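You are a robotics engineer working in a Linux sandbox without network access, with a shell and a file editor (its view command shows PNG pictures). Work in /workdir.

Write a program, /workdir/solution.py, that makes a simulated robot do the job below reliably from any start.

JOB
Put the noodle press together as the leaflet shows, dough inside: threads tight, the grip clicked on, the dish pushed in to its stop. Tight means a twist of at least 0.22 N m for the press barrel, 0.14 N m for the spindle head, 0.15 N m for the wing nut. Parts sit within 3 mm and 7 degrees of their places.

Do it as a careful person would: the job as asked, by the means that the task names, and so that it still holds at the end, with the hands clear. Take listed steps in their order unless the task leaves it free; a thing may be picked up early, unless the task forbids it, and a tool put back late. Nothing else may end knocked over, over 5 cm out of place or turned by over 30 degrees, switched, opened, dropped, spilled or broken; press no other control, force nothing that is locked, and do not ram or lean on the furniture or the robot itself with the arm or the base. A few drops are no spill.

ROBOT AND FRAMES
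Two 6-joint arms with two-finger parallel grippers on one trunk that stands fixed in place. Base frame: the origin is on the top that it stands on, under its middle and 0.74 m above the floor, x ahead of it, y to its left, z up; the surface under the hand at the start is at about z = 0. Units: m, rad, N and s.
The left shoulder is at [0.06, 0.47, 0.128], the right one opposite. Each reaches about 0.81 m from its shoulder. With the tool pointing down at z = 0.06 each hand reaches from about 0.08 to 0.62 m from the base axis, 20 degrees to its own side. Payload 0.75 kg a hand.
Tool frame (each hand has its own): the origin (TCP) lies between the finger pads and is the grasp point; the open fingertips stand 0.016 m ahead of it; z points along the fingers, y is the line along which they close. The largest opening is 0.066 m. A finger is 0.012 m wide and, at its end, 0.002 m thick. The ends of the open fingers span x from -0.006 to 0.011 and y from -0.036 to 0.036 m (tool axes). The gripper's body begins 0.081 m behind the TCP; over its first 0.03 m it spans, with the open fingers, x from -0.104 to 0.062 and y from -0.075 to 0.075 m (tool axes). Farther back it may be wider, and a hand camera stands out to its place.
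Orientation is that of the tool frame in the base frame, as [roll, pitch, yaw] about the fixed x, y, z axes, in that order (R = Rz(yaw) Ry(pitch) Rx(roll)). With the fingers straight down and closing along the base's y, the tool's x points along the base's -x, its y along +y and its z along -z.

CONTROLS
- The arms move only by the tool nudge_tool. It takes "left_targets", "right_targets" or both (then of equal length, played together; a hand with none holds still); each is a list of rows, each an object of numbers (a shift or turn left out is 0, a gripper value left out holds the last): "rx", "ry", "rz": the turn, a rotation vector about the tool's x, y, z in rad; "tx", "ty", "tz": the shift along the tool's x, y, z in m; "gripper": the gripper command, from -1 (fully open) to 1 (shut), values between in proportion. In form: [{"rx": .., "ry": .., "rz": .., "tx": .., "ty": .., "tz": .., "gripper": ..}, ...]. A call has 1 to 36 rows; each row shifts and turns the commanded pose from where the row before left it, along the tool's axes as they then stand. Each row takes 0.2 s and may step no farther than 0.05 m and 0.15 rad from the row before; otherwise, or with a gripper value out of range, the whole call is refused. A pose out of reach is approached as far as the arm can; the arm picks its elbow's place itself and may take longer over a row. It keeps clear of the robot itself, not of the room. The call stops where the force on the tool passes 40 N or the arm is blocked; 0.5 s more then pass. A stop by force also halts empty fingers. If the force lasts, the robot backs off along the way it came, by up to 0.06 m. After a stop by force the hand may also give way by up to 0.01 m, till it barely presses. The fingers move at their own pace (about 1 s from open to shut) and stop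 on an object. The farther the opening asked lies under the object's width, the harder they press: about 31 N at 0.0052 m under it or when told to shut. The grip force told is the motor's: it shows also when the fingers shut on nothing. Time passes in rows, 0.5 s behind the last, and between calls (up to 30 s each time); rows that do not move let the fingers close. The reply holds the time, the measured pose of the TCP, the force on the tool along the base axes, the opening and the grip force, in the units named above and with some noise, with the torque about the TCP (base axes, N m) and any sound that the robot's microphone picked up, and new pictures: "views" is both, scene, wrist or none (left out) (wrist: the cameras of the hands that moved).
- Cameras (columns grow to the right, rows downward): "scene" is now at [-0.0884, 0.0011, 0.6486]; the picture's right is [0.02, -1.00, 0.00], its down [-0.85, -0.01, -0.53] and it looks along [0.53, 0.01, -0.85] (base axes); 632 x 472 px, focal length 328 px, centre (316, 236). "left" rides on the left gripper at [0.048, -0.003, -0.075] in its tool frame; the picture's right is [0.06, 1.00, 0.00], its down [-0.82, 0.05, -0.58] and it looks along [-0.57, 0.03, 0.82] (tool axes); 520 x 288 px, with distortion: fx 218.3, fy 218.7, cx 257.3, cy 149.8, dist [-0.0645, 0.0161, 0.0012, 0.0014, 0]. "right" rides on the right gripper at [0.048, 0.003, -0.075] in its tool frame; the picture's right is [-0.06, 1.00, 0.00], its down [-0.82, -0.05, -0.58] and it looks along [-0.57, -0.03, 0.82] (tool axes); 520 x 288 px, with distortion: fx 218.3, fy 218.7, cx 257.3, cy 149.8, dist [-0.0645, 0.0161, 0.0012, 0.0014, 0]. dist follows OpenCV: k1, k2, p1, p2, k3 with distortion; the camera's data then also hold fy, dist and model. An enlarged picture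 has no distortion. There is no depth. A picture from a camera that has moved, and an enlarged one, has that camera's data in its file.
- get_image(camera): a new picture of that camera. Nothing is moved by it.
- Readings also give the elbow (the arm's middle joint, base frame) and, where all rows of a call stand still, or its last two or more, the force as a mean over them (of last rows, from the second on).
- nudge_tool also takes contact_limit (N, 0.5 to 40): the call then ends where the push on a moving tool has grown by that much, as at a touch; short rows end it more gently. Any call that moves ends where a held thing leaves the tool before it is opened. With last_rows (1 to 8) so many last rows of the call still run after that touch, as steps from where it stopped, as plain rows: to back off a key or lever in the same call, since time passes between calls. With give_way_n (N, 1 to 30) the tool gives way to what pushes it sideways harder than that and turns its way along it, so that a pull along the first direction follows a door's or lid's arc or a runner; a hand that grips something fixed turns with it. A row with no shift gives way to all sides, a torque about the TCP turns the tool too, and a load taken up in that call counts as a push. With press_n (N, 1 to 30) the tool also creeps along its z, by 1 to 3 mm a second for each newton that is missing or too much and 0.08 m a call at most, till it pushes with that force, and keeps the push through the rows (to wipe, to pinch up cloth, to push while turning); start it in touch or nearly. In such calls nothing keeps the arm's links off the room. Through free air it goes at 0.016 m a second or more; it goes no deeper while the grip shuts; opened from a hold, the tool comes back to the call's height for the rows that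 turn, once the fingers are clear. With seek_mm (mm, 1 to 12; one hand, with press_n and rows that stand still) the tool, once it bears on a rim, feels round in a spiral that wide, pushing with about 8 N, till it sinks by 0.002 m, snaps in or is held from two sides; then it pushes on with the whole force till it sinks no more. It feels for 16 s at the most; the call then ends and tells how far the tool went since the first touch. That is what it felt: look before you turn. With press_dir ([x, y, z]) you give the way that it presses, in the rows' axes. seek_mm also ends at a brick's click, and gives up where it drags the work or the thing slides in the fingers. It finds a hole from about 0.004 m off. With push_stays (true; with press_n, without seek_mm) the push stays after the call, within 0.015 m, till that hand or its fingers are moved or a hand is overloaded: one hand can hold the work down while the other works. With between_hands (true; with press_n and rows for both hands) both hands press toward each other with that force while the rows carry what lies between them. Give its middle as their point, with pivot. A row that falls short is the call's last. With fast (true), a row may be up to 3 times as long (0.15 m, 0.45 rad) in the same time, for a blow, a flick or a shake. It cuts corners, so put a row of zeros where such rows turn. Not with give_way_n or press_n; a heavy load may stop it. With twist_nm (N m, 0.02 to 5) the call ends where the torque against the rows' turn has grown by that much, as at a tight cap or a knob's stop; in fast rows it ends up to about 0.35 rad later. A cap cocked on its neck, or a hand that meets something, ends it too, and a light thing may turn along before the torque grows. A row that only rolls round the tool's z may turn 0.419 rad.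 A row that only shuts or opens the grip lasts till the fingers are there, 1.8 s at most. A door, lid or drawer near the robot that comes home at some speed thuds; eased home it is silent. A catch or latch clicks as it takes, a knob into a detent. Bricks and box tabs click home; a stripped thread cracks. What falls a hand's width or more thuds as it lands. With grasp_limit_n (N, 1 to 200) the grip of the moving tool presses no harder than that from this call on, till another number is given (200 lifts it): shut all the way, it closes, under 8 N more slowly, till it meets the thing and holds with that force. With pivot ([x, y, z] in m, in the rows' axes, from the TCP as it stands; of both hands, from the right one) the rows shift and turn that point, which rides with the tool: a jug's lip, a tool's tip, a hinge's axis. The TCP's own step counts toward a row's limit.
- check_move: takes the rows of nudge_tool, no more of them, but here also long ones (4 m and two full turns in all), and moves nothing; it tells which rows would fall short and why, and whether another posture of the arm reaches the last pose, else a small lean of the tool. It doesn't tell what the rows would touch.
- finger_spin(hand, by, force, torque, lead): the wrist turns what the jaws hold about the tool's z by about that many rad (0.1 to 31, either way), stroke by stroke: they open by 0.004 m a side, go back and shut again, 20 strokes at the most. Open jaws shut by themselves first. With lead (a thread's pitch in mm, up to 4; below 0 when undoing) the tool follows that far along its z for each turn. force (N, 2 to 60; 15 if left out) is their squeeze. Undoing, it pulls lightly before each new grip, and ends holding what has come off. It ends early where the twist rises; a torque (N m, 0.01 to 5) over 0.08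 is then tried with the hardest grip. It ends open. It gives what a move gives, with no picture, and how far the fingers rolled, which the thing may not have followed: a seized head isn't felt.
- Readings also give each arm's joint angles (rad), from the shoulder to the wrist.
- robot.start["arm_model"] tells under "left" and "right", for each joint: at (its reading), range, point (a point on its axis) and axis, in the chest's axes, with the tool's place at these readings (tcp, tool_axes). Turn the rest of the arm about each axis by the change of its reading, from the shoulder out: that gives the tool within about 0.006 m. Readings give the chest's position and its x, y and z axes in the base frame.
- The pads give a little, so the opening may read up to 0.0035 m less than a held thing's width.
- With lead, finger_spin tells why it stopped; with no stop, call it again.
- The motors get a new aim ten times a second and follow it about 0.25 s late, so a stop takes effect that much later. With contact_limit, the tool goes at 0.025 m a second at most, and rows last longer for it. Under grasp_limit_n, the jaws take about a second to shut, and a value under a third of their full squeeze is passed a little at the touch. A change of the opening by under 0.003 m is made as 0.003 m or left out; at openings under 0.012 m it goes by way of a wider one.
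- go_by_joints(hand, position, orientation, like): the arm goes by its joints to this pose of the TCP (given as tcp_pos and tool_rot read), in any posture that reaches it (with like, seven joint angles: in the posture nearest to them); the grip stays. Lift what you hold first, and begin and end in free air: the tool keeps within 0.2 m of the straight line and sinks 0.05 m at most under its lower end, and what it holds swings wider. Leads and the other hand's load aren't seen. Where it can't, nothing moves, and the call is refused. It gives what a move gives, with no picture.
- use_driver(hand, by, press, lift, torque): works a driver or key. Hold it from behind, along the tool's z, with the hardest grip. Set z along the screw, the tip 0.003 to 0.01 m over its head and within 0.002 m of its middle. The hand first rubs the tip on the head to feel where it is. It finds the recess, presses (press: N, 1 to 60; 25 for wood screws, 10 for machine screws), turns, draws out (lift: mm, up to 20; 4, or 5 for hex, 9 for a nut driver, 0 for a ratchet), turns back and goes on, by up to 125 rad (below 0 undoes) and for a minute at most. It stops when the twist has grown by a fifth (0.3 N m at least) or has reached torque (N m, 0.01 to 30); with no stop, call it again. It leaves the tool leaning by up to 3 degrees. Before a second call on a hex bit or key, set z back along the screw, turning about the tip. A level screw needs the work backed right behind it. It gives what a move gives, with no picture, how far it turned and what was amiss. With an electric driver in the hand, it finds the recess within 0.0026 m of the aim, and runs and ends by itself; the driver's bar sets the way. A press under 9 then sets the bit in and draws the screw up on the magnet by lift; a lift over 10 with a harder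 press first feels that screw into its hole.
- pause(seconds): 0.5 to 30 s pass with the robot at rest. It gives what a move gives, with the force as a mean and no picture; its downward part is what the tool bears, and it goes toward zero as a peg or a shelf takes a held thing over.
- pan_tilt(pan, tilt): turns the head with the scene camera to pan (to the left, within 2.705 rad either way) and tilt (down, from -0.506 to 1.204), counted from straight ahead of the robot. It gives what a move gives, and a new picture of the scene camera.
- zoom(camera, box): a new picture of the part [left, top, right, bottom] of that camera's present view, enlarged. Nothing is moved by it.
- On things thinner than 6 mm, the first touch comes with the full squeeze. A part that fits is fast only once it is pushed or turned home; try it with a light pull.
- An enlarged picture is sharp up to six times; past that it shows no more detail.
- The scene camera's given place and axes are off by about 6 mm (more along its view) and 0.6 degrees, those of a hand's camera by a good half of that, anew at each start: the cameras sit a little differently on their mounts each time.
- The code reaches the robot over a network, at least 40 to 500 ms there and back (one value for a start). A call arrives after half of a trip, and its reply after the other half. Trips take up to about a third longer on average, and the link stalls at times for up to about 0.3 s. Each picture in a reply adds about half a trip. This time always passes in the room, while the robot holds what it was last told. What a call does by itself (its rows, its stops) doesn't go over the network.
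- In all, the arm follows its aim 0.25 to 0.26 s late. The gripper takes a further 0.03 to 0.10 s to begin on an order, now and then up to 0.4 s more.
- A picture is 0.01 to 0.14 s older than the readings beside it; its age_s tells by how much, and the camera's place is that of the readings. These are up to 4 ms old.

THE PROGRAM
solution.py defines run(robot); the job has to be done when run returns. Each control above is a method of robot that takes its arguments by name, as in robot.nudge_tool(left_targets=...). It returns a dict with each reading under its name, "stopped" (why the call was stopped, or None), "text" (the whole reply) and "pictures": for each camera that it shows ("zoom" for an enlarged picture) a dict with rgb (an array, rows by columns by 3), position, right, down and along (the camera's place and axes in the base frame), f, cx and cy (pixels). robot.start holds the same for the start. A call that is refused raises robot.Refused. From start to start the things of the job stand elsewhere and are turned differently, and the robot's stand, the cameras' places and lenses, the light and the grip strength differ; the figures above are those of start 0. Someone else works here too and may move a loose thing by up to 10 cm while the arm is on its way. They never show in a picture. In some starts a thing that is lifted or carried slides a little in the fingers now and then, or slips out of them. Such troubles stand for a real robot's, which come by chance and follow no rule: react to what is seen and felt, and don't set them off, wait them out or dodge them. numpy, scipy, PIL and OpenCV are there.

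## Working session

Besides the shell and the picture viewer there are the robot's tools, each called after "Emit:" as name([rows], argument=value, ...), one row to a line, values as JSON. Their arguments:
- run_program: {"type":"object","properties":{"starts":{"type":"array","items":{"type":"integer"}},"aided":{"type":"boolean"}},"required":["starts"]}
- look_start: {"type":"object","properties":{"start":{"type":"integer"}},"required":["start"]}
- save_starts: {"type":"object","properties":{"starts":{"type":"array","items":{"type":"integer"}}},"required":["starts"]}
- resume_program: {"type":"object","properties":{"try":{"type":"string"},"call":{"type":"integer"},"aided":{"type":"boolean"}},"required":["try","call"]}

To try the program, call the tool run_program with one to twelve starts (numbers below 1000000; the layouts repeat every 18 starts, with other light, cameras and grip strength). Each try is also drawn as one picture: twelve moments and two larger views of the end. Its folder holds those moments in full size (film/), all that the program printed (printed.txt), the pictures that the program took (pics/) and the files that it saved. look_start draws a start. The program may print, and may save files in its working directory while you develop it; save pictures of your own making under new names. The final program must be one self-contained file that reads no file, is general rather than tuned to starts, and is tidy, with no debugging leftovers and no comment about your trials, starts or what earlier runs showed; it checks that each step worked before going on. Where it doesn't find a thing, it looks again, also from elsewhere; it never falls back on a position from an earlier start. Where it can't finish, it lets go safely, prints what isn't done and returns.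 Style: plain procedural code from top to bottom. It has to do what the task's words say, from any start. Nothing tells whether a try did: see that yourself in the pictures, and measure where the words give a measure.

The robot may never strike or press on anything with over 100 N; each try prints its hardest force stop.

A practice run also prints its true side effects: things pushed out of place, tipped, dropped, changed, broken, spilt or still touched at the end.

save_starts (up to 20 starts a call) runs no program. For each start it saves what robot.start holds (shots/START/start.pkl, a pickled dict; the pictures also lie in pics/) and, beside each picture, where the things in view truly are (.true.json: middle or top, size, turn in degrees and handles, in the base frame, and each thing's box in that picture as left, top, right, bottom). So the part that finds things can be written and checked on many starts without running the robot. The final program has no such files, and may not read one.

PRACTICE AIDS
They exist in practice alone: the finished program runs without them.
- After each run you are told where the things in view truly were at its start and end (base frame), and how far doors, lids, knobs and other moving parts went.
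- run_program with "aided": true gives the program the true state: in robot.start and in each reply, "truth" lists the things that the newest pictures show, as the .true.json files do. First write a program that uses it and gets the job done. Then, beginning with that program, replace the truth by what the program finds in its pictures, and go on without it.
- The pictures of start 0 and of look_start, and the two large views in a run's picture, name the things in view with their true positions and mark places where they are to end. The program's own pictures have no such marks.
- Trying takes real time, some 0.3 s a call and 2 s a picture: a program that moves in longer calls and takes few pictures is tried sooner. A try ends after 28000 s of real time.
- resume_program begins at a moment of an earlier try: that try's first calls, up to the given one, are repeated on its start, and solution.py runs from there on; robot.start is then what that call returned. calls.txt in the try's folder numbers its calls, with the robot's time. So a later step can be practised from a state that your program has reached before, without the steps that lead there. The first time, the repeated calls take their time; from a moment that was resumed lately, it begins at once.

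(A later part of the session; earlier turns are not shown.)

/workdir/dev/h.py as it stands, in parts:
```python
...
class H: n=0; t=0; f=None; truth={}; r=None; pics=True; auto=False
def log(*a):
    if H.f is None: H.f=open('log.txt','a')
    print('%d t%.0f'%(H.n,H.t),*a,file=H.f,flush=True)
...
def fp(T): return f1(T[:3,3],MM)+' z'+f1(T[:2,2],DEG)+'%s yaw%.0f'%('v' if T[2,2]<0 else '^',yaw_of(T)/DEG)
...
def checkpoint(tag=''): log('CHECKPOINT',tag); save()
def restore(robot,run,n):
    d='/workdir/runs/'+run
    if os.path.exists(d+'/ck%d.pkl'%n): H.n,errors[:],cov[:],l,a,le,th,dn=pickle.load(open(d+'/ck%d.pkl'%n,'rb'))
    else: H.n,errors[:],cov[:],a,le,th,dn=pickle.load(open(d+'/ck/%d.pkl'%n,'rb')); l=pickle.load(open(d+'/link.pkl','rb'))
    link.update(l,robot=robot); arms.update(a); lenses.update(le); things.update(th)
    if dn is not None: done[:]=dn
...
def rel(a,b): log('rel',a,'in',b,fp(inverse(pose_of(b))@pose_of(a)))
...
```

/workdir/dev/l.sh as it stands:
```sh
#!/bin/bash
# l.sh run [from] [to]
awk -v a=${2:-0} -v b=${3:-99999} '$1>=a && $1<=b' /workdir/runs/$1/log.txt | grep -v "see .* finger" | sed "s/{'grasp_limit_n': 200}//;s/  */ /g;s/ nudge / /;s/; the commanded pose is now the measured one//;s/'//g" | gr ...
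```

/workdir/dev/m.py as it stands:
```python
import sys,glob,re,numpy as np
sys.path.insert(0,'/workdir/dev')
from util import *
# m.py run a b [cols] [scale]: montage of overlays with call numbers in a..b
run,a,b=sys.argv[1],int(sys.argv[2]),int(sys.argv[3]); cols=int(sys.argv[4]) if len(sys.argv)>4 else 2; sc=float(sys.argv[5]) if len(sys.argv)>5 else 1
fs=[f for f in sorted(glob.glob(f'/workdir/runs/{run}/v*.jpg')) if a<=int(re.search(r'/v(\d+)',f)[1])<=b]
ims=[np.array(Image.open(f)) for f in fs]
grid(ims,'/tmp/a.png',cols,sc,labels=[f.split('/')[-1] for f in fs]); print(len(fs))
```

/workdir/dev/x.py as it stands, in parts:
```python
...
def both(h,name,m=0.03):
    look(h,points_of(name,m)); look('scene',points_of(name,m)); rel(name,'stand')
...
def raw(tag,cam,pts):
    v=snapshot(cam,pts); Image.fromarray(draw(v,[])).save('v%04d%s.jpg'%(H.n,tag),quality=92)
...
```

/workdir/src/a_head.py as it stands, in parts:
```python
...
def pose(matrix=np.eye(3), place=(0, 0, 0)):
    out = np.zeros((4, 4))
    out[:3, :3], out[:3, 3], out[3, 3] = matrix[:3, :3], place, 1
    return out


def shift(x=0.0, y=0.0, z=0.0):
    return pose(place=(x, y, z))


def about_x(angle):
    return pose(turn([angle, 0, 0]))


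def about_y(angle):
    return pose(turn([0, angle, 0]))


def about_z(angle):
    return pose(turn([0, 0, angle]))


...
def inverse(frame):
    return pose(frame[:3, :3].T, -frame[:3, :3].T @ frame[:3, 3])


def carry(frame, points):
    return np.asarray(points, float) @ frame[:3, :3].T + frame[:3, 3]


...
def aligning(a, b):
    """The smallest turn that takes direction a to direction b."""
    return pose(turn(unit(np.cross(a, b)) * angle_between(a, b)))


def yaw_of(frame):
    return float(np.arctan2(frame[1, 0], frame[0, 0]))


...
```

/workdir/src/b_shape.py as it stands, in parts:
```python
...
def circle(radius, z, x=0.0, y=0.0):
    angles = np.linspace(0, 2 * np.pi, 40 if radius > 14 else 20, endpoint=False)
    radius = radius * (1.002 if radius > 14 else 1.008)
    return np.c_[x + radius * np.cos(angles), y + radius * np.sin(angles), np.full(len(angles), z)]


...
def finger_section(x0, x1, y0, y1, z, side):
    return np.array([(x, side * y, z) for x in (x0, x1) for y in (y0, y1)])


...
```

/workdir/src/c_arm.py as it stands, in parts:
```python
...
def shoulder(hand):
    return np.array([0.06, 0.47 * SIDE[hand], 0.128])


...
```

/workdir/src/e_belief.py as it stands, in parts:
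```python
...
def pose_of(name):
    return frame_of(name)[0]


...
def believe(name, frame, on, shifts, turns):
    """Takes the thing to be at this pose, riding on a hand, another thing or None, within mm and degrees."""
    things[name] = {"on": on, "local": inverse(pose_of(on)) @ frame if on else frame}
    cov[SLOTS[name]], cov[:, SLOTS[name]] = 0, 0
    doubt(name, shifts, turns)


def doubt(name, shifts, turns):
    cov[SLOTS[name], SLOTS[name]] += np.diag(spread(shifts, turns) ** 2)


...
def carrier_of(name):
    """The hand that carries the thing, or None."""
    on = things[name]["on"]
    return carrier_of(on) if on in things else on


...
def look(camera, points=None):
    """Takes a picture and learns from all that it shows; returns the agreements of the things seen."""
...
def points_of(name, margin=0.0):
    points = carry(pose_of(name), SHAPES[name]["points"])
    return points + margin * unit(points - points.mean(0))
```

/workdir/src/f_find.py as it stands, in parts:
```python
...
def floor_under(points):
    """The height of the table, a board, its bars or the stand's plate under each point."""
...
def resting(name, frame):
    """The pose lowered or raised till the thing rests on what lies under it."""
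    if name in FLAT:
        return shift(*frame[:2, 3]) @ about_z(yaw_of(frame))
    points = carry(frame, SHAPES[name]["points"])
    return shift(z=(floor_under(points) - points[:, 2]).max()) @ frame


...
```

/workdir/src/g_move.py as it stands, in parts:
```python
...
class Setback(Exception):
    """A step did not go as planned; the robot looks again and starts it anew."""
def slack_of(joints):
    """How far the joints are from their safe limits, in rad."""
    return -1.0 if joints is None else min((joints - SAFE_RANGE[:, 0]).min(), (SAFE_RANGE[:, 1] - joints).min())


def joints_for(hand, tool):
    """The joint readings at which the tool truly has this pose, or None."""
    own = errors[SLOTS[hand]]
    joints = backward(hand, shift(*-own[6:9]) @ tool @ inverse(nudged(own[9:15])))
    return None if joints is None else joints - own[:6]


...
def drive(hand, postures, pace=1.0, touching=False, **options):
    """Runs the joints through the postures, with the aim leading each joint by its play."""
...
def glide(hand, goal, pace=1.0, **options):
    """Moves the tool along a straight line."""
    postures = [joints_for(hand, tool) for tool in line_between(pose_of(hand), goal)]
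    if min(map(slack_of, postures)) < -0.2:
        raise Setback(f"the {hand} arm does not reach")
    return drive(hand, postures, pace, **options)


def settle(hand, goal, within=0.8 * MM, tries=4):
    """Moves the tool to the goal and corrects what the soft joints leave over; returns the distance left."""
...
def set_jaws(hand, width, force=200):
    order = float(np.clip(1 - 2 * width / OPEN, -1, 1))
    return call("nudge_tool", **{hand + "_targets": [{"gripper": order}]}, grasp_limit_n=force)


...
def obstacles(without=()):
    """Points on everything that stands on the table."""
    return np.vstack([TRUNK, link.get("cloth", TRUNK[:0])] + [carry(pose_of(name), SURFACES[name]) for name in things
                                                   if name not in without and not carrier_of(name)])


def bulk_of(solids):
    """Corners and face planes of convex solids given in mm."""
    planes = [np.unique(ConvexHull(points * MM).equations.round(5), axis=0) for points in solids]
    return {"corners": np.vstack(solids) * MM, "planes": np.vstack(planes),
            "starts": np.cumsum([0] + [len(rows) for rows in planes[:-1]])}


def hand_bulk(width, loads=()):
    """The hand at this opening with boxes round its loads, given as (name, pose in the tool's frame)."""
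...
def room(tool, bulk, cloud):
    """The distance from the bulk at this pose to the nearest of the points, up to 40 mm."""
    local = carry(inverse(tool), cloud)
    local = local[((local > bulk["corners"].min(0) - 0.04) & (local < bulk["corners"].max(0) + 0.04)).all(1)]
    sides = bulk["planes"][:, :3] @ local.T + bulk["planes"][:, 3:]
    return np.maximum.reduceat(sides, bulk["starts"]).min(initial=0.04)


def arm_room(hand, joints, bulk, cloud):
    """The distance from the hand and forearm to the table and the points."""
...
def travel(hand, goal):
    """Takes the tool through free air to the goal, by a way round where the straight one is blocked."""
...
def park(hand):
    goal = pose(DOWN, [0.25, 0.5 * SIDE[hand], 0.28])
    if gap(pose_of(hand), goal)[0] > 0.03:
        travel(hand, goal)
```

```bash
cd /workdir && cat > src/h_hold.py <<'E'


# ---------------------------------------------------------------- choosing a grasp

PINCH = np.array([1.0, 0, 9]) * MM
# Where each thing is pinched (mm), its width there (mm) and the squeeze (N); the crank has its pin as well.
HOLDS = {"stand": ((0, 0, 53.5), 49, 200), "die": ((0, 0, 9.5), 48.2, 200), "barrel": ((0, 0, 48), 50.2, 200),
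         "dough": ((0, 0, 32), 40.6, 4), "head": ((0, 0, 15), 57.8, 200), "crank": ((2, 0, 9.5), 22.6, 200),
         "nut": ((0, 0, 16.5), 39.8, 200), "grip": ((0, 0, 16), 21, 200), "dish": ((42, 34.3, 13), 2.8, 200),
         "pin": ((57.2, 0, 25), 7.6, 200)}
HOVER = 0.07
BODY = bulk_of(HAND_SOLIDS)


def grasp_at(point, azimuth, tilt=0.0, roll=0.0):
    """The tool's pose in a thing's frame that pinches it at the point (mm); tilt 0 is from straight above."""
    return shift(*np.array(point) * MM) @ about_z(azimuth) @ about_x(roll) @ about_y(tilt) @ DOWN @ shift(*-PINCH)


def grasps_of(name, frame):
    """Ways to hold a thing that has this pose; the final ones are those that it is mounted with."""
    level = np.arctan2(frame[2, 1], frame[2, 0]) if abs(frame[2, 2]) < 0.999 else 0.0
    upright, tilts, found = frame[2, 2] > 0.8, np.array([0, 15, 30, 40, 45, 50, 55, 70, 90, 110, 130]) * DEG, []
    hold = "pin" if name == "crank" and not upright else name
    point, width, force = HOLDS[hold]
    if name == "dish":
        found = [(about_z(end) @ grasp_at(np.multiply(point, (1, side, 1)), flip, lean * DEG * np.cos(flip),
                                          -12 * DEG * side * np.cos(flip)), lean * DEG, not flip and lean == 20)
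                 for end in (0, np.pi) for side in (1, -1) for flip in (0, np.pi) for lean in (20, 0, -20, 40, -40)]
    elif hold in ("crank", "nut"):
        rolls = {0.0, 0.0 if upright else -np.arcsin(frame[2, 0]) * 0.6}
        found = [(about_z(roll * np.sign(frame[2, 1])) @ grasp_at(point, flip + (hold == "nut") * np.pi / 2, tilt), tilt, not tilt)
                 for flip in (0, np.pi) for tilt in {*tilts, *-tilts} for roll in rolls]
    else:
        found = [(grasp_at(point, level + azimuth, tilt), tilt, not tilt and hold != "pin")
                 for azimuth in np.arange(24) * 15 * DEG for tilt in {*tilts, *-tilts}]
    return [{"pose": grasp, "tilt": tilt, "final": final, "width": width * MM, "force": force,
             "open": min(OPEN, (width + 20) * MM)} for grasp, tilt, final in found
            if (frame @ grasp)[2, 2] < -0.6 and abs((frame @ grasp)[2, 1]) < (0.55 if upright else 0.3)]


def finger_points(grasp):
    """Corners along the fingers' lower ends, open and shut."""
    return np.vstack([finger_section(-3 - 0.29 * up, 8 + 0.23 * up, 0, 2 + 0.42 * up, 16 - up, side) * MM
                      + [0, side * width / 2, 0] for up in (0, 6, 14) for side in (1, -1)
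                      for width in (grasp["open"], grasp["width"])])


def above_floor(frame, grasp):
    """The tool's pose for the grasp, drawn back so that the fingertips stay clear of what the thing lies on."""
    tool = frame @ grasp["pose"]
    points = carry(tool, finger_points(grasp))
    return tool @ shift(z=min(0, (points[:, 2] - floor_under(points) - 1.2 * MM).min()) / -tool[2, 2])


def ease_of(hand, tool):
    """How far from its joints' limits the arm stays at the pose and when hovering behind it."""
    return min(slack_of(joints_for(hand, tool @ shift(z=-back))) for back in (0, HOVER))


def room_for(hand, name, tool, opening):
    """The clearance of the fingers and of the rest of the arm at the pose and on the way to it."""
    parts, everything, bulk = obstacles((name, "beige", "blue")), obstacles((name,)), hand_bulk(opening)
    ways = [tool @ shift(z=-back) for back in (0, HOVER / 2, HOVER)]
    return (min(room(way, bulk, parts) for way in ways),
            min(arm_room(hand, joints_for(hand, way), BODY, everything) for way in ways))


def picks(name, frame, wanted, hands=SIDE, count=40):
    """The wanted grasps that an arm can reach with room to spare, best first."""
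    options = []
    for grasp in grasps_of(name, frame):
        for hand in hands:
            if wanted(hand, grasp) and ease_of(hand, frame @ grasp["pose"]) > 0:
                tool = above_floor(frame, grasp)
                ease, lifted = ease_of(hand, tool), gap(tool, frame @ grasp["pose"])[0] / MM
                if ease > 0 and lifted < 7:
                    cost = 3 * max(0, 0.4 - ease) + 0.15 * lifted + 1 + tool[2, 2] + 3 * abs(tool[2, 1]) * (frame[2, 2] < 0.8)
                    options.append({**grasp, "hand": hand, "tool": tool, "cost": cost + RANDOM.uniform(0, 0.05)})
    found = []
    for option in sorted(options, key=lambda option: option["cost"])[:count]:
        fingers, body = room_for(option["hand"], name, option["tool"], option["open"])
        if fingers > 1.5 * MM and body > 5 * MM:
            option["cost"] += max(0, 1 - fingers / (12 * MM)) + max(0, 1 - body / (20 * MM))
            found.append(option)
    return sorted(found, key=lambda option: option["cost"])


# ---------------------------------------------------------------- taking and setting down

def reattach(name, on, shifts, turns):
    believe(name, pose_of(name), on, shifts, turns)


def take(name, grasp):
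    """Closes the hand on a thing, looking at it twice on the way."""
    hand = grasp["hand"]
    set_jaws(hand, grasp["open"])
    travel(hand, above_floor(pose_of(name), grasp) @ shift(z=-HOVER))
    for back in (HOVER, 0.03):
        settle(hand, above_floor(pose_of(name), grasp) @ shift(z=-back), 4 * MM, 2)
        doubt(name, [1, 1, 0], [0, 0, 1])
        if name not in look(hand, points_of(name, 0.02)):
            raise Setback(f"the {name} is not where it was")
    settle(hand, above_floor(pose_of(name), grasp), 1.0 * MM, 5)
    set_jaws(hand, 0, grasp["force"])
    if not -4.5 * MM < arms[hand]["width"] - grasp["width"] < 3 * MM:
        raise Setback(f"the {name} is not between the fingers")
    offset = (inverse(pose_of(hand)) @ pose_of(name) @ grasp["pose"])[1, 3]
    believe(name, shift(*-offset * pose_of(hand)[:3, 1]) @ pose_of(name), hand, 1.0, 2.0)


def tool_for(name, frame):
    """The pose of the carrying tool that puts the thing at this pose."""
    return frame @ inverse(things[name]["local"])


def check_hold(name):
    doubt(name, [1.5, 0.3, 1.5], [1, 3, 1])
    if name not in look(carrier_of(name), points_of(name, 0.02)):
        raise Setback(f"the {name} has left the fingers")


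def lift(name):
    hand = carrier_of(name)
    for rise in (0.035, 0.02):
        if slack_of(joints_for(hand, shift(z=rise) @ pose_of(hand))) > -0.1:
            glide(hand, shift(z=rise) @ pose_of(hand), 0.6)
            break
    check_hold(name)


def let_go(name, on, shifts, turns, back=0.06):
    """Eases the push, opens the fingers and draws the hand back."""
    hand = carrier_of(name)
    drive(hand, [arms[hand]["joints"]], touching=True)
    reattach(name, on, shifts, turns)
    set_jaws(hand, min(OPEN, arms[hand]["width"] + 18 * MM))
    glide(hand, pose_of(hand) @ shift(z=-back))


def free_spots(name):
    """Level places on the table or a board with free room round them, as (x, y, z, room)."""
    spots = GRID[::10, ::10][cv2.erode(link["table"], np.ones((41, 41)))[::10, ::10] > 0]
    cloud = obstacles((name, "beige", "blue"))[::5, :2]
    rim = circle(1, 0)[::2] * (np.linalg.norm(SHAPES[name]["points"][:, :2], axis=1).max() + 12 * MM)
    found = []
    for x, y in spots[(spots[:, 0] > 0.12) & (np.abs(spots[:, 1]) < 0.5)]:
        heights = floor_under(np.vstack([rim, 0.5 * rim]) + [x, y, 0])
        free = np.linalg.norm(cloud - [x, y], axis=1).min() - np.linalg.norm(rim[0])
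        if np.ptp(heights) < MM and free > 0.015:
            found.append((x, y, heights[0], free))
    return np.array(found).reshape(-1, 4)


def places_for(name, grasp, rest, good):
    """A pose with this attitude, for which good holds, where the hand can set the thing down; or None."""
    hand, here = grasp["hand"], pose_of(name)[:3, 3]
    spots = free_spots(name)
    costs = np.linalg.norm(spots[:, :2] - here[:2], axis=1) - 5 * np.minimum(spots[:, 3], 0.08)
    costs += 2 * np.maximum(0.3 - np.linalg.norm(spots[:, :2] - shoulder(hand)[:2], axis=1), 0)
    for x, y, z, _ in spots[np.argsort(costs + RANDOM.uniform(0, 0.03, len(spots)))]:
        frames = [resting(name, shift(x, y, z) @ about_z(heading) @ rest) for heading in np.arange(12) * 30 * DEG]
        for ease, frame in sorted(((ease_of(hand, frame @ grasp["pose"]), frame) for frame in frames),
                                  key=lambda item: -item[0])[:3]:
            if ease > 0.15 and good(frame):
                fingers, body = room_for(hand, name, frame @ grasp["pose"], grasp["open"])
                if fingers > 15 * MM and body > 7 * MM:
                    return frame
    return None


def set_down(name, frame):
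    hand = carrier_of(name)
    travel(hand, tool_for(name, shift(z=0.03) @ frame))
    check_hold(name)
    settle(hand, tool_for(name, shift(z=6 * MM) @ frame), 2 * MM, 3)
    for depth in (1, 3):
        glide(hand, tool_for(name, shift(z=-depth * MM) @ frame), touching=True)
    let_go(name, None, [2, 2, 0], [1, 1, 4])
    believe(name, resting(name, pose(frame, pose_of(name)[:3, 3])), None, [2, 2, 0.7], [1, 1, 4])
    if name not in look(hand, points_of(name, 0.02)):
        raise Setback(f"the {name} did not stay where it was set down")
E
cat >> dev/x.py <<'E'
def upright(name,mounter):
    ok=lambda F: any(g['final'] and ease_of(mounter,F@g['pose'])>0.15 for g in finals)
    finals=[g for g in grasps_of(name,np.eye(4)) if g['final']][::1 if name in('crank','nut','dish') else 6]
    t=time.process_time(); P=picks(name,pose_of(name),lambda h,g:-0.97<g['tilt']<0.8); log('picks',[(g['hand'],round(g['tilt']/DEG),round(g['cost'],2)) for g in P[:6]],time.process_time()-t)
    for g in P[:6]:
        F=places_for(name,g,np.eye(4),ok)
        if F is not None: break
    log('place',fp(F),time.process_time()-t)
    take(name,g); lift(name); rel(name,g['hand']); set_down(name,F); log(fp(pose_of(name)))
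def final(name,hand):
    P=picks(name,pose_of(name),lambda h,g:g['final'],[hand]); log('final',[round(g['cost'],2) for g in P[:6]]); take(name,P[0]); lift(name); rel(name,hand)
def seat(name,z,base='stand',x=0,yaw=180):
    h=carrier_of(name); T=pose_of(h); F=pose_of(name); S=pose_of(base); A=aligning(F[:3,2],UP)
    return tool_for(name,shift(*carry(S,[x,0,z]))@about_z(yaw*DEG-yaw_of(A@T))@A@pose(F))
E
cat > solution.py <<'E'
exec(open('/workdir/dev/x.py').read())
def run(robot):
    H.auto=True; restore(robot,'017_start0',193)
    h='left'; glide(h,shift(z=0.05)@pose_of(h)); park(h)
    believe('barrel',pose_of('stand')@shift(z=0.045),'stand',[.3,.3,1],.3); look('scene',points_of('stand',0.04)); rel('barrel','stand')
    n='dough'; final(n,h)
    travel(h,seat(n,0.135)); check_hold(n)
    for z in (0.13,0.124):
        settle(h,seat(n,z)); both(h,n)
    checkpoint('above')
    for z in (0.117,0.110,0.103,0.098):
        glide(h,seat(n,z),touching=True); rel(n,'stand')
    let_go(n,'stand',1,1,0.03); believe(n,pose_of('stand')@shift(z=0.062),'stand',[1,1,2],1); raw('d',h,points_of('barrel',0.02)); park(h); raw('d','scene',points_of('barrel',0.02)); checkpoint('dough')
    n='head'; upright(n,h); checkpoint('upright'); final(n,h)
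    travel(h,seat(n,0.135)); check_hold(n)
    for z in (0.13,0.124):
        settle(h,seat(n,z)); both(h,n)
    checkpoint('above')
    for z in (0.119,0.114,0.110,0.106):
        glide(h,seat(n,z),touching=True); rel(n,'stand')
    both(h,n); checkpoint('on')
E
sed -i 's/def take(hand/def take(hand/' dev/x.py
```

```text
(no output)
```

Emit:
resume_program(try="017_start0", call=193)

```text
start 0: the program crashed; ended at 314 s after 10 calls; force stops 0; side effects: press dough is still touched; picture: runs/018_start0/film.png
truly, at the start (base frame, m): noodle press stand middle [0.419, -0.041, 0.028], turned -96.0 degrees; noodle die middle [0.396, 0.175, 0.013], turned 13.0 degrees; dough roll middle [0.338, 0.42, 0.027], turned 34.0 degrees; crank middle [0.376, -0.182, 0.025], turned -9.0 degrees; noodle dish middle [0.542, -0.417, 0.01], turned 153.0 degrees; press barrel middle [0.342, 0.291, 0.046], turned 86.0 degrees; spindle head middle [0.434, 0.331, 0.037], turned 147.0 degrees; wing nut middle [0.574, -0.302, 0.009], turned -91.0 degrees; crank grip middle [0.23, -0.18, 0.015], turned 140.0 degrees; beige prep board middle [0.402, 0.286, 0.004], turned -94.0 degrees; blue prep board middle [0.339, -0.323, 0.008], turned -86.0 degrees; noodle press leaflet middle [0.639, -0.028, 0.133], turned -90.0 degrees
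truly, at the end (base frame, m): noodle press stand middle [0.243, -0.026, 0.028], turned -74.0 degrees; noodle die middle [0.265, -0.02, 0.057], turned 9.0 degrees; dough roll middle [0.337, 0.419, 0.027], turned 32.0 degrees; crank middle [0.376, -0.182, 0.025], turned -9.0 degrees; noodle dish middle [0.542, -0.417, 0.01], turned 153.0 degrees; press barrel middle [0.265, -0.02, 0.082], turned 71.0 degrees; spindle head middle [0.435, 0.332, 0.037], turned 60.0 degrees; wing nut middle [0.574, -0.302, 0.009], turned -91.0 degrees; crank grip middle [0.23, -0.18, 0.015], turned 140.0 degrees; napkin middle [0.393, 0.553, 0.019], its own corners [[0.388, 0.567, 0.001], [0.329, 0.482, 0.001], [0.484, 0.516, 0.001], [0.448, 0.68, -0.017]], 23% lying open; beige prep board middle [0.402, 0.286, 0.004], turned -94.0 degrees; blue prep board middle [0.339, -0.323, 0.008], turned -86.0 degrees
Traceback (most recent call last):
  File "solution.py", line 6, in run
    n='dough'; final(n,h)
               ~~~~~^^^^^
  File "<string>", line 31, in final
  File "/workdir/src/h_hold.py", line 108, in take
    raise Setback(f"the {name} is not between the fingers")
<run_path>.Setback: the dough is not between the fingers
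```

```bash
cd /workdir; W=200 dev/l.sh 018_start0 | grep -v "see left beige" | head -120; python dev/m.py 018_start0 0 999 4 0.6
```

```text
194 t294 L 9 [250.7 -23.7 148.8] z[0.0 -1.5]v yaw46 F [-5.6 17.0 -4.4] Mz0.09 w65.9/0 
195 t300 L 25 [251.8 502.4 277.1] z[0.3 -1.6]v yaw179 F [6.0 0.7 5.1] Mz-0.12 w65.9/0 
196 t300 see scene beige 0.74/0.6 blue 0.51/0.1 barrel 0.77/1.7 crank 0.76/0.3 grip 0.79/0.3 stand 0.63/0.7 cam 0.1/0.01
196 t300 rel barrel in stand [-0.0 0.5 46.1] z[0.0 -0.1]^ yaw0
196 t300 final [np.float64(0.0), np.float64(0.0), np.float64(0.0), np.float64(0.01), np.float64(0.01), np.float64(0.01)]
197 t302 L 1 [250.9 502.4 276.8] z[0.0 -1.7]v yaw179 F [4.8 1.0 3.0] Mz-0.13 w61.1/0 
198 t308 L 25 [331.6 424.8 116.0] z[-2.0 -1.3]v yaw-46 F [2.6 0.6 3.0] Mz-0.09 w61.1/0 
200 t310 L 7 [331.1 421.0 79.3] z[-0.3 -0.3]v yaw-47 F [1.6 0.2 3.6] Mz-0.06 w61.1/0 
202 t312 L 6 [330.6 420.8 50.7] z[-0.1 -0.3]v yaw-47 F [1.9 1.1 3.5] Mz0.10 w61.1/0 
203 t314 L 1 {grasp_limit_n: 4} [329.8 421.2 49.5] z[-0.1 -0.2]v yaw-47 F [3.0 0.2 2.9] Mz0.10 w35.9/8 

3
```

```bash
cd /workdir; ls; ls src dev; wc -l src/*.py dev/*.py; cat src/a_head.py src/b_shape.py
```

```text
data
dev
old
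pics
runs
shots
solution.py
src
start0
dev:
P.json
__pycache__
armerr.py
armerr2.py
armerr3.py
base.py
bundle.py
colours.py
fingerfit.py
fingerfit2.py
h.py
init0.py
kin0.py
l.sh
lib.py
look7.py
m.py
mont.py
params.py
quick.py
showfit.py
testfind.py
util.py
x.py

src:
a_head.py
b_shape.py
c_arm.py
d_fit.py
e_belief.py
f_find.py
g_move.py
h_hold.py
    83 src/a_head.py
   102 src/b_shape.py
    44 src/c_arm.py
   184 src/d_fit.py
   218 src/e_belief.py
   202 src/f_find.py
   193 src/g_move.py
   183 src/h_hold.py
    47 dev/armerr.py
    33 dev/armerr2.py
    18 dev/armerr3.py
    22 dev/base.py
    68 dev/bundle.py
    34 dev/colours.py
    56 dev/fingerfit.py
    58 dev/fingerfit2.py
    53 dev/h.py
    45 dev/init0.py
    34 dev/kin0.py
    14 dev/lib.py
    14 dev/look7.py
     8 dev/m.py
    15 dev/mont.py
    64 dev/params.py
    40 dev/quick.py
    10 dev/showfit.py
    29 dev/testfind.py
    25 dev/util.py
    34 dev/x.py
  1930 total
"""Assembles the noodle press with two arms, guided by 3D models fitted to the pictures."""
import cv2
import numpy as np
from scipy.spatial import ConvexHull
from scipy.spatial.transform import Rotation

cv2.setNumThreads(1)
MM = 0.001
DEG = np.pi / 180
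UP = np.array([0.0, 0.0, 1.0])
RANDOM = np.random.default_rng(0)


# ---------------------------------------------------------------- poses

def turn(vector):
    return cv2.Rodrigues(np.asarray(vector, float))[0]


def turn_of(matrix):
    return Rotation.from_matrix(matrix[:3, :3]).as_rotvec()


def pose(matrix=np.eye(3), place=(0, 0, 0)):
    out = np.zeros((4, 4))
    out[:3, :3], out[:3, 3], out[3, 3] = matrix[:3, :3], place, 1
    return out


def shift(x=0.0, y=0.0, z=0.0):
    return pose(place=(x, y, z))


def about_x(angle):
    return pose(turn([angle, 0, 0]))


def about_y(angle):
    return pose(turn([0, angle, 0]))


def about_z(angle):
    return pose(turn([0, 0, angle]))


def nudged(twist):
    """The pose for a small shift and turn, given as six numbers."""
    return pose(turn(twist[3:]), twist[:3])


def inverse(frame):
    return pose(frame[:3, :3].T, -frame[:3, :3].T @ frame[:3, 3])


def carry(frame, points):
    return np.asarray(points, float) @ frame[:3, :3].T + frame[:3, 3]


def unit(vector):
    return vector / (np.linalg.norm(vector, axis=-1, keepdims=True) + 1e-12)


def angle_between(a, b):
    return float(np.arccos(np.clip(unit(a) @ unit(b), -1, 1)))


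def aligning(a, b):
    """The smallest turn that takes direction a to direction b."""
    return pose(turn(unit(np.cross(a, b)) * angle_between(a, b)))


def yaw_of(frame):
    return float(np.arctan2(frame[1, 0], frame[0, 0]))


def wrap(angle, period=2 * np.pi):
    return (angle + period / 2) % period - period / 2


def gap(a, b):
    """Distance and angle between two poses."""
    return float(np.linalg.norm(a[:3, 3] - b[:3, 3])), float(np.linalg.norm(turn_of(inverse(a) @ b)))


# ---------------------------------------------------------------- shapes, in mm

def circle(radius, z, x=0.0, y=0.0):
    angles = np.linspace(0, 2 * np.pi, 40 if radius > 14 else 20, endpoint=False)
    radius = radius * (1.002 if radius > 14 else 1.008)
    return np.c_[x + radius * np.cos(angles), y + radius * np.sin(angles), np.full(len(angles), z)]


def lathe(*profile, x=0.0):
    return np.vstack([circle(radius, z, x) for radius, z in profile])


def box(x0, x1, y0, y1, z0, z1):
    return np.array([(x, y, z) for x in (x0, x1) for y in (y0, y1) for z in (z0, z1)], float)


def rounded(corners, z):
    """Outline round four corners (x, y, radius), counterclockwise from the +x +y one."""
    return np.array([(x + r * np.cos(a), y + r * np.sin(a), z) for k, (x, y, r) in enumerate(corners)
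                     for a in (k + np.linspace(0, 1, 6)) * np.pi / 2])


def oblong(half_x, half_y, radius, z):
    x, y = half_x - radius, half_y - radius
    return rounded([(x, y, radius), (-x, y, radius), (-x, -y, radius), (x, -y, radius)], z)


def square(half, z):
    return np.array([(half, half, z), (-half, half, z), (-half, -half, z), (half, -half, z)])


def model(solids, marks=()):
    """Edges and convex hulls of (material, points) solids; marks are (outline, facing) on flat faces."""
    edges, hulls = [], []
    for index, (material, points) in enumerate(solids):
        points = points * MM
        hull = ConvexHull(points)
        normals = hull.equations[:, :3]
        for face, neighbours in enumerate(hull.neighbors):
            for corner, other in enumerate(neighbours):
                bend = normals[face] @ normals[other]
                if other > face and bend < 0.9999:
                    a, b = np.delete(hull.simplices[face], corner)
                    edges.append([*points[a], *points[b], *normals[face], *normals[other], bend < 0.6, index])
        middle = (points.min(0) + points.max(0)) / 2
        hulls.append({"planes": np.unique(hull.equations.round(6), axis=0), "middle": middle, "points": points,
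                      "radius": np.linalg.norm(points - middle, axis=1).max(), "material": material})
    for points, facing in marks:
        for a, b in zip(points * MM, np.roll(points, 1, 0) * MM):
            edges.append([*a, *b, 0, 0, facing, 0, 0, facing, True, -1])
    points = np.vstack([hull["points"] for hull in hulls])
    middle = (points.min(0) + points.max(0)) / 2
    return {"edges": np.array(edges), "hulls": hulls, "points": points, "middle": middle,
            "radius": np.linalg.norm(points - middle, axis=1).max()}


def finger_section(x0, x1, y0, y1, z, side):
    return np.array([(x, side * y, z) for x in (x0, x1) for y in (y0, y1)])


def finger(side):
    """A finger with its pad at y = 0; only the outline of its tip is used for fitting."""
    tip, neck = finger_section(-2.2, 7.5, 0.1, 1.3, 16, side), finger_section(-10.7, 14.2, 2.1, 14.2, -15, side)
    root = finger_section(-24, 25, 4, 28, -50, side)
    shape = model([("black", np.vstack([tip, neck])), ("black", np.vstack([neck, root]))])
    shape["edges"] = shape["edges"][shape["edges"][:, [2, 5]].max(1) > 0]
    return shape


CRANK_PLAN = [(60, 1.2, 8), (-6, 5.8, 5.8), (-6, -5.8, 5.8), (60, -1.2, 8)]
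WING = [(6.9, 1.9), (13.2, 4.2), (19.9, 14.1), (18.9, 21), (11, 20.9), (5.3, 11.9)]
SHAPES = {
    "stand": model([("teal", box(-55.8, 100.4, -65.6, 65.6, 0, 8.5)), ("teal", box(-32, 32, -49.9, 49.9, 35.7, 44.7)),
                    ("teal", box(-32, 32, 40.2, 49.9, 8.5, 35.7)), ("teal", box(-32, 32, -49.9, -40.2, 8.5, 35.7)),
                    ("teal", box(-45.4, -39.4, -39.7, 39.7, 8.5, 18.1)), ("grey", lathe((24.5, 44.7), (24.5, 56)))],
                   [(circle(20.1, 56), 1)]),
    "beige": model([("beige", np.vstack([oblong(115, 140, 6, z) for z in (0, 8)]))]),
    "blue": model([("blue", np.vstack([oblong(115, 140, 6, z) for z in (0, 8)])),
                   ("wood", box(-87.5, -52.5, 45.9, 54, 8, 16)), ("wood", box(-87.5, -52.5, 80.9, 88.8, 8, 16))]),
    "leaflet": model([("grey", np.array([(x + back, y, z) for x, z in ((0, 4), (150, 264)) for y in (-210, 210)
                                         for back in (0, 1)]))]),
    "dish": model([("grey", np.vstack([oblong(60.9, 29.5, 7.7, 0), oblong(65.2, 34.2, 12, 5.7),
                                       oblong(68.2, 37.2, 15, 20)]))], [(oblong(65.4, 34.4, 12.2, 20), 1)]),
    "head": model([("brass", lathe((28.9, 6.1), (28.9, 22.4), (26.2, 24.3))), ("red", lathe((20.5, 0), (20.5, 5.2))),
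                   ("brass", lathe((11, 24.3), (11, 29.5))), ("grey", lathe((5.7, 29.5), (5.7, 51.2))),
                   ("grey", lathe((11, 51.2), (11, 54.4))), ("grey", lathe((5.2, 54.4), (5.2, 66))),
                   ("grey", lathe((2.8, 66), (2.8, 82)))], [(circle(26.3, 6.1), -1)]),
    "dough": model([("grey", lathe((18.7, 0), (20.3, 2.1), (20.3, 35.9), (18.7, 38)))]),
    "barrel": model([("grey", lathe((28.9, 0), (28.9, 21.4))), ("grey", lathe((25.1, 21.4), (25.1, 74), (24.7, 75)))],
                    [(circle(21.5, 75), 1), (circle(26.4, 0), -1)]),
    "die": model([("brass", lathe((24.1, 3.7), (24.1, 10))), ("brass", lathe((19, 0), (19, 3.7)))]),
    "crank": model([("teal", np.vstack([rounded(CRANK_PLAN, z) for z in (0, 14.6)])),
                    ("grey", lathe((3.8, 14.6), (3.8, 32.5), (2.8, 34), x=57.2))],
                   [(square(4.4, 14.6), 1), (square(4.4, 0), -1)]),
    "grip": model([("wood", lathe((10.5, 0), (10.5, 21))),
                   ("wood", lathe((10.5, 21), (11.9, 26.1), (10.9, 31.1), (6.5, 34)))], [(circle(5.3, 0), -1)]),
    "nut": model([("brass", lathe((8.4, 0), (8.4, 13)))]
                 + [("brass", np.array([(side * x, y, z) for x, z in WING for y in (-1.6, 1.6)])) for side in (1, -1)],
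                 [(circle(3.2, 13), 1), (circle(4.2, 0), -1)]),
}
FINGERS = {side: finger(side) for side in (1, -1)}
```

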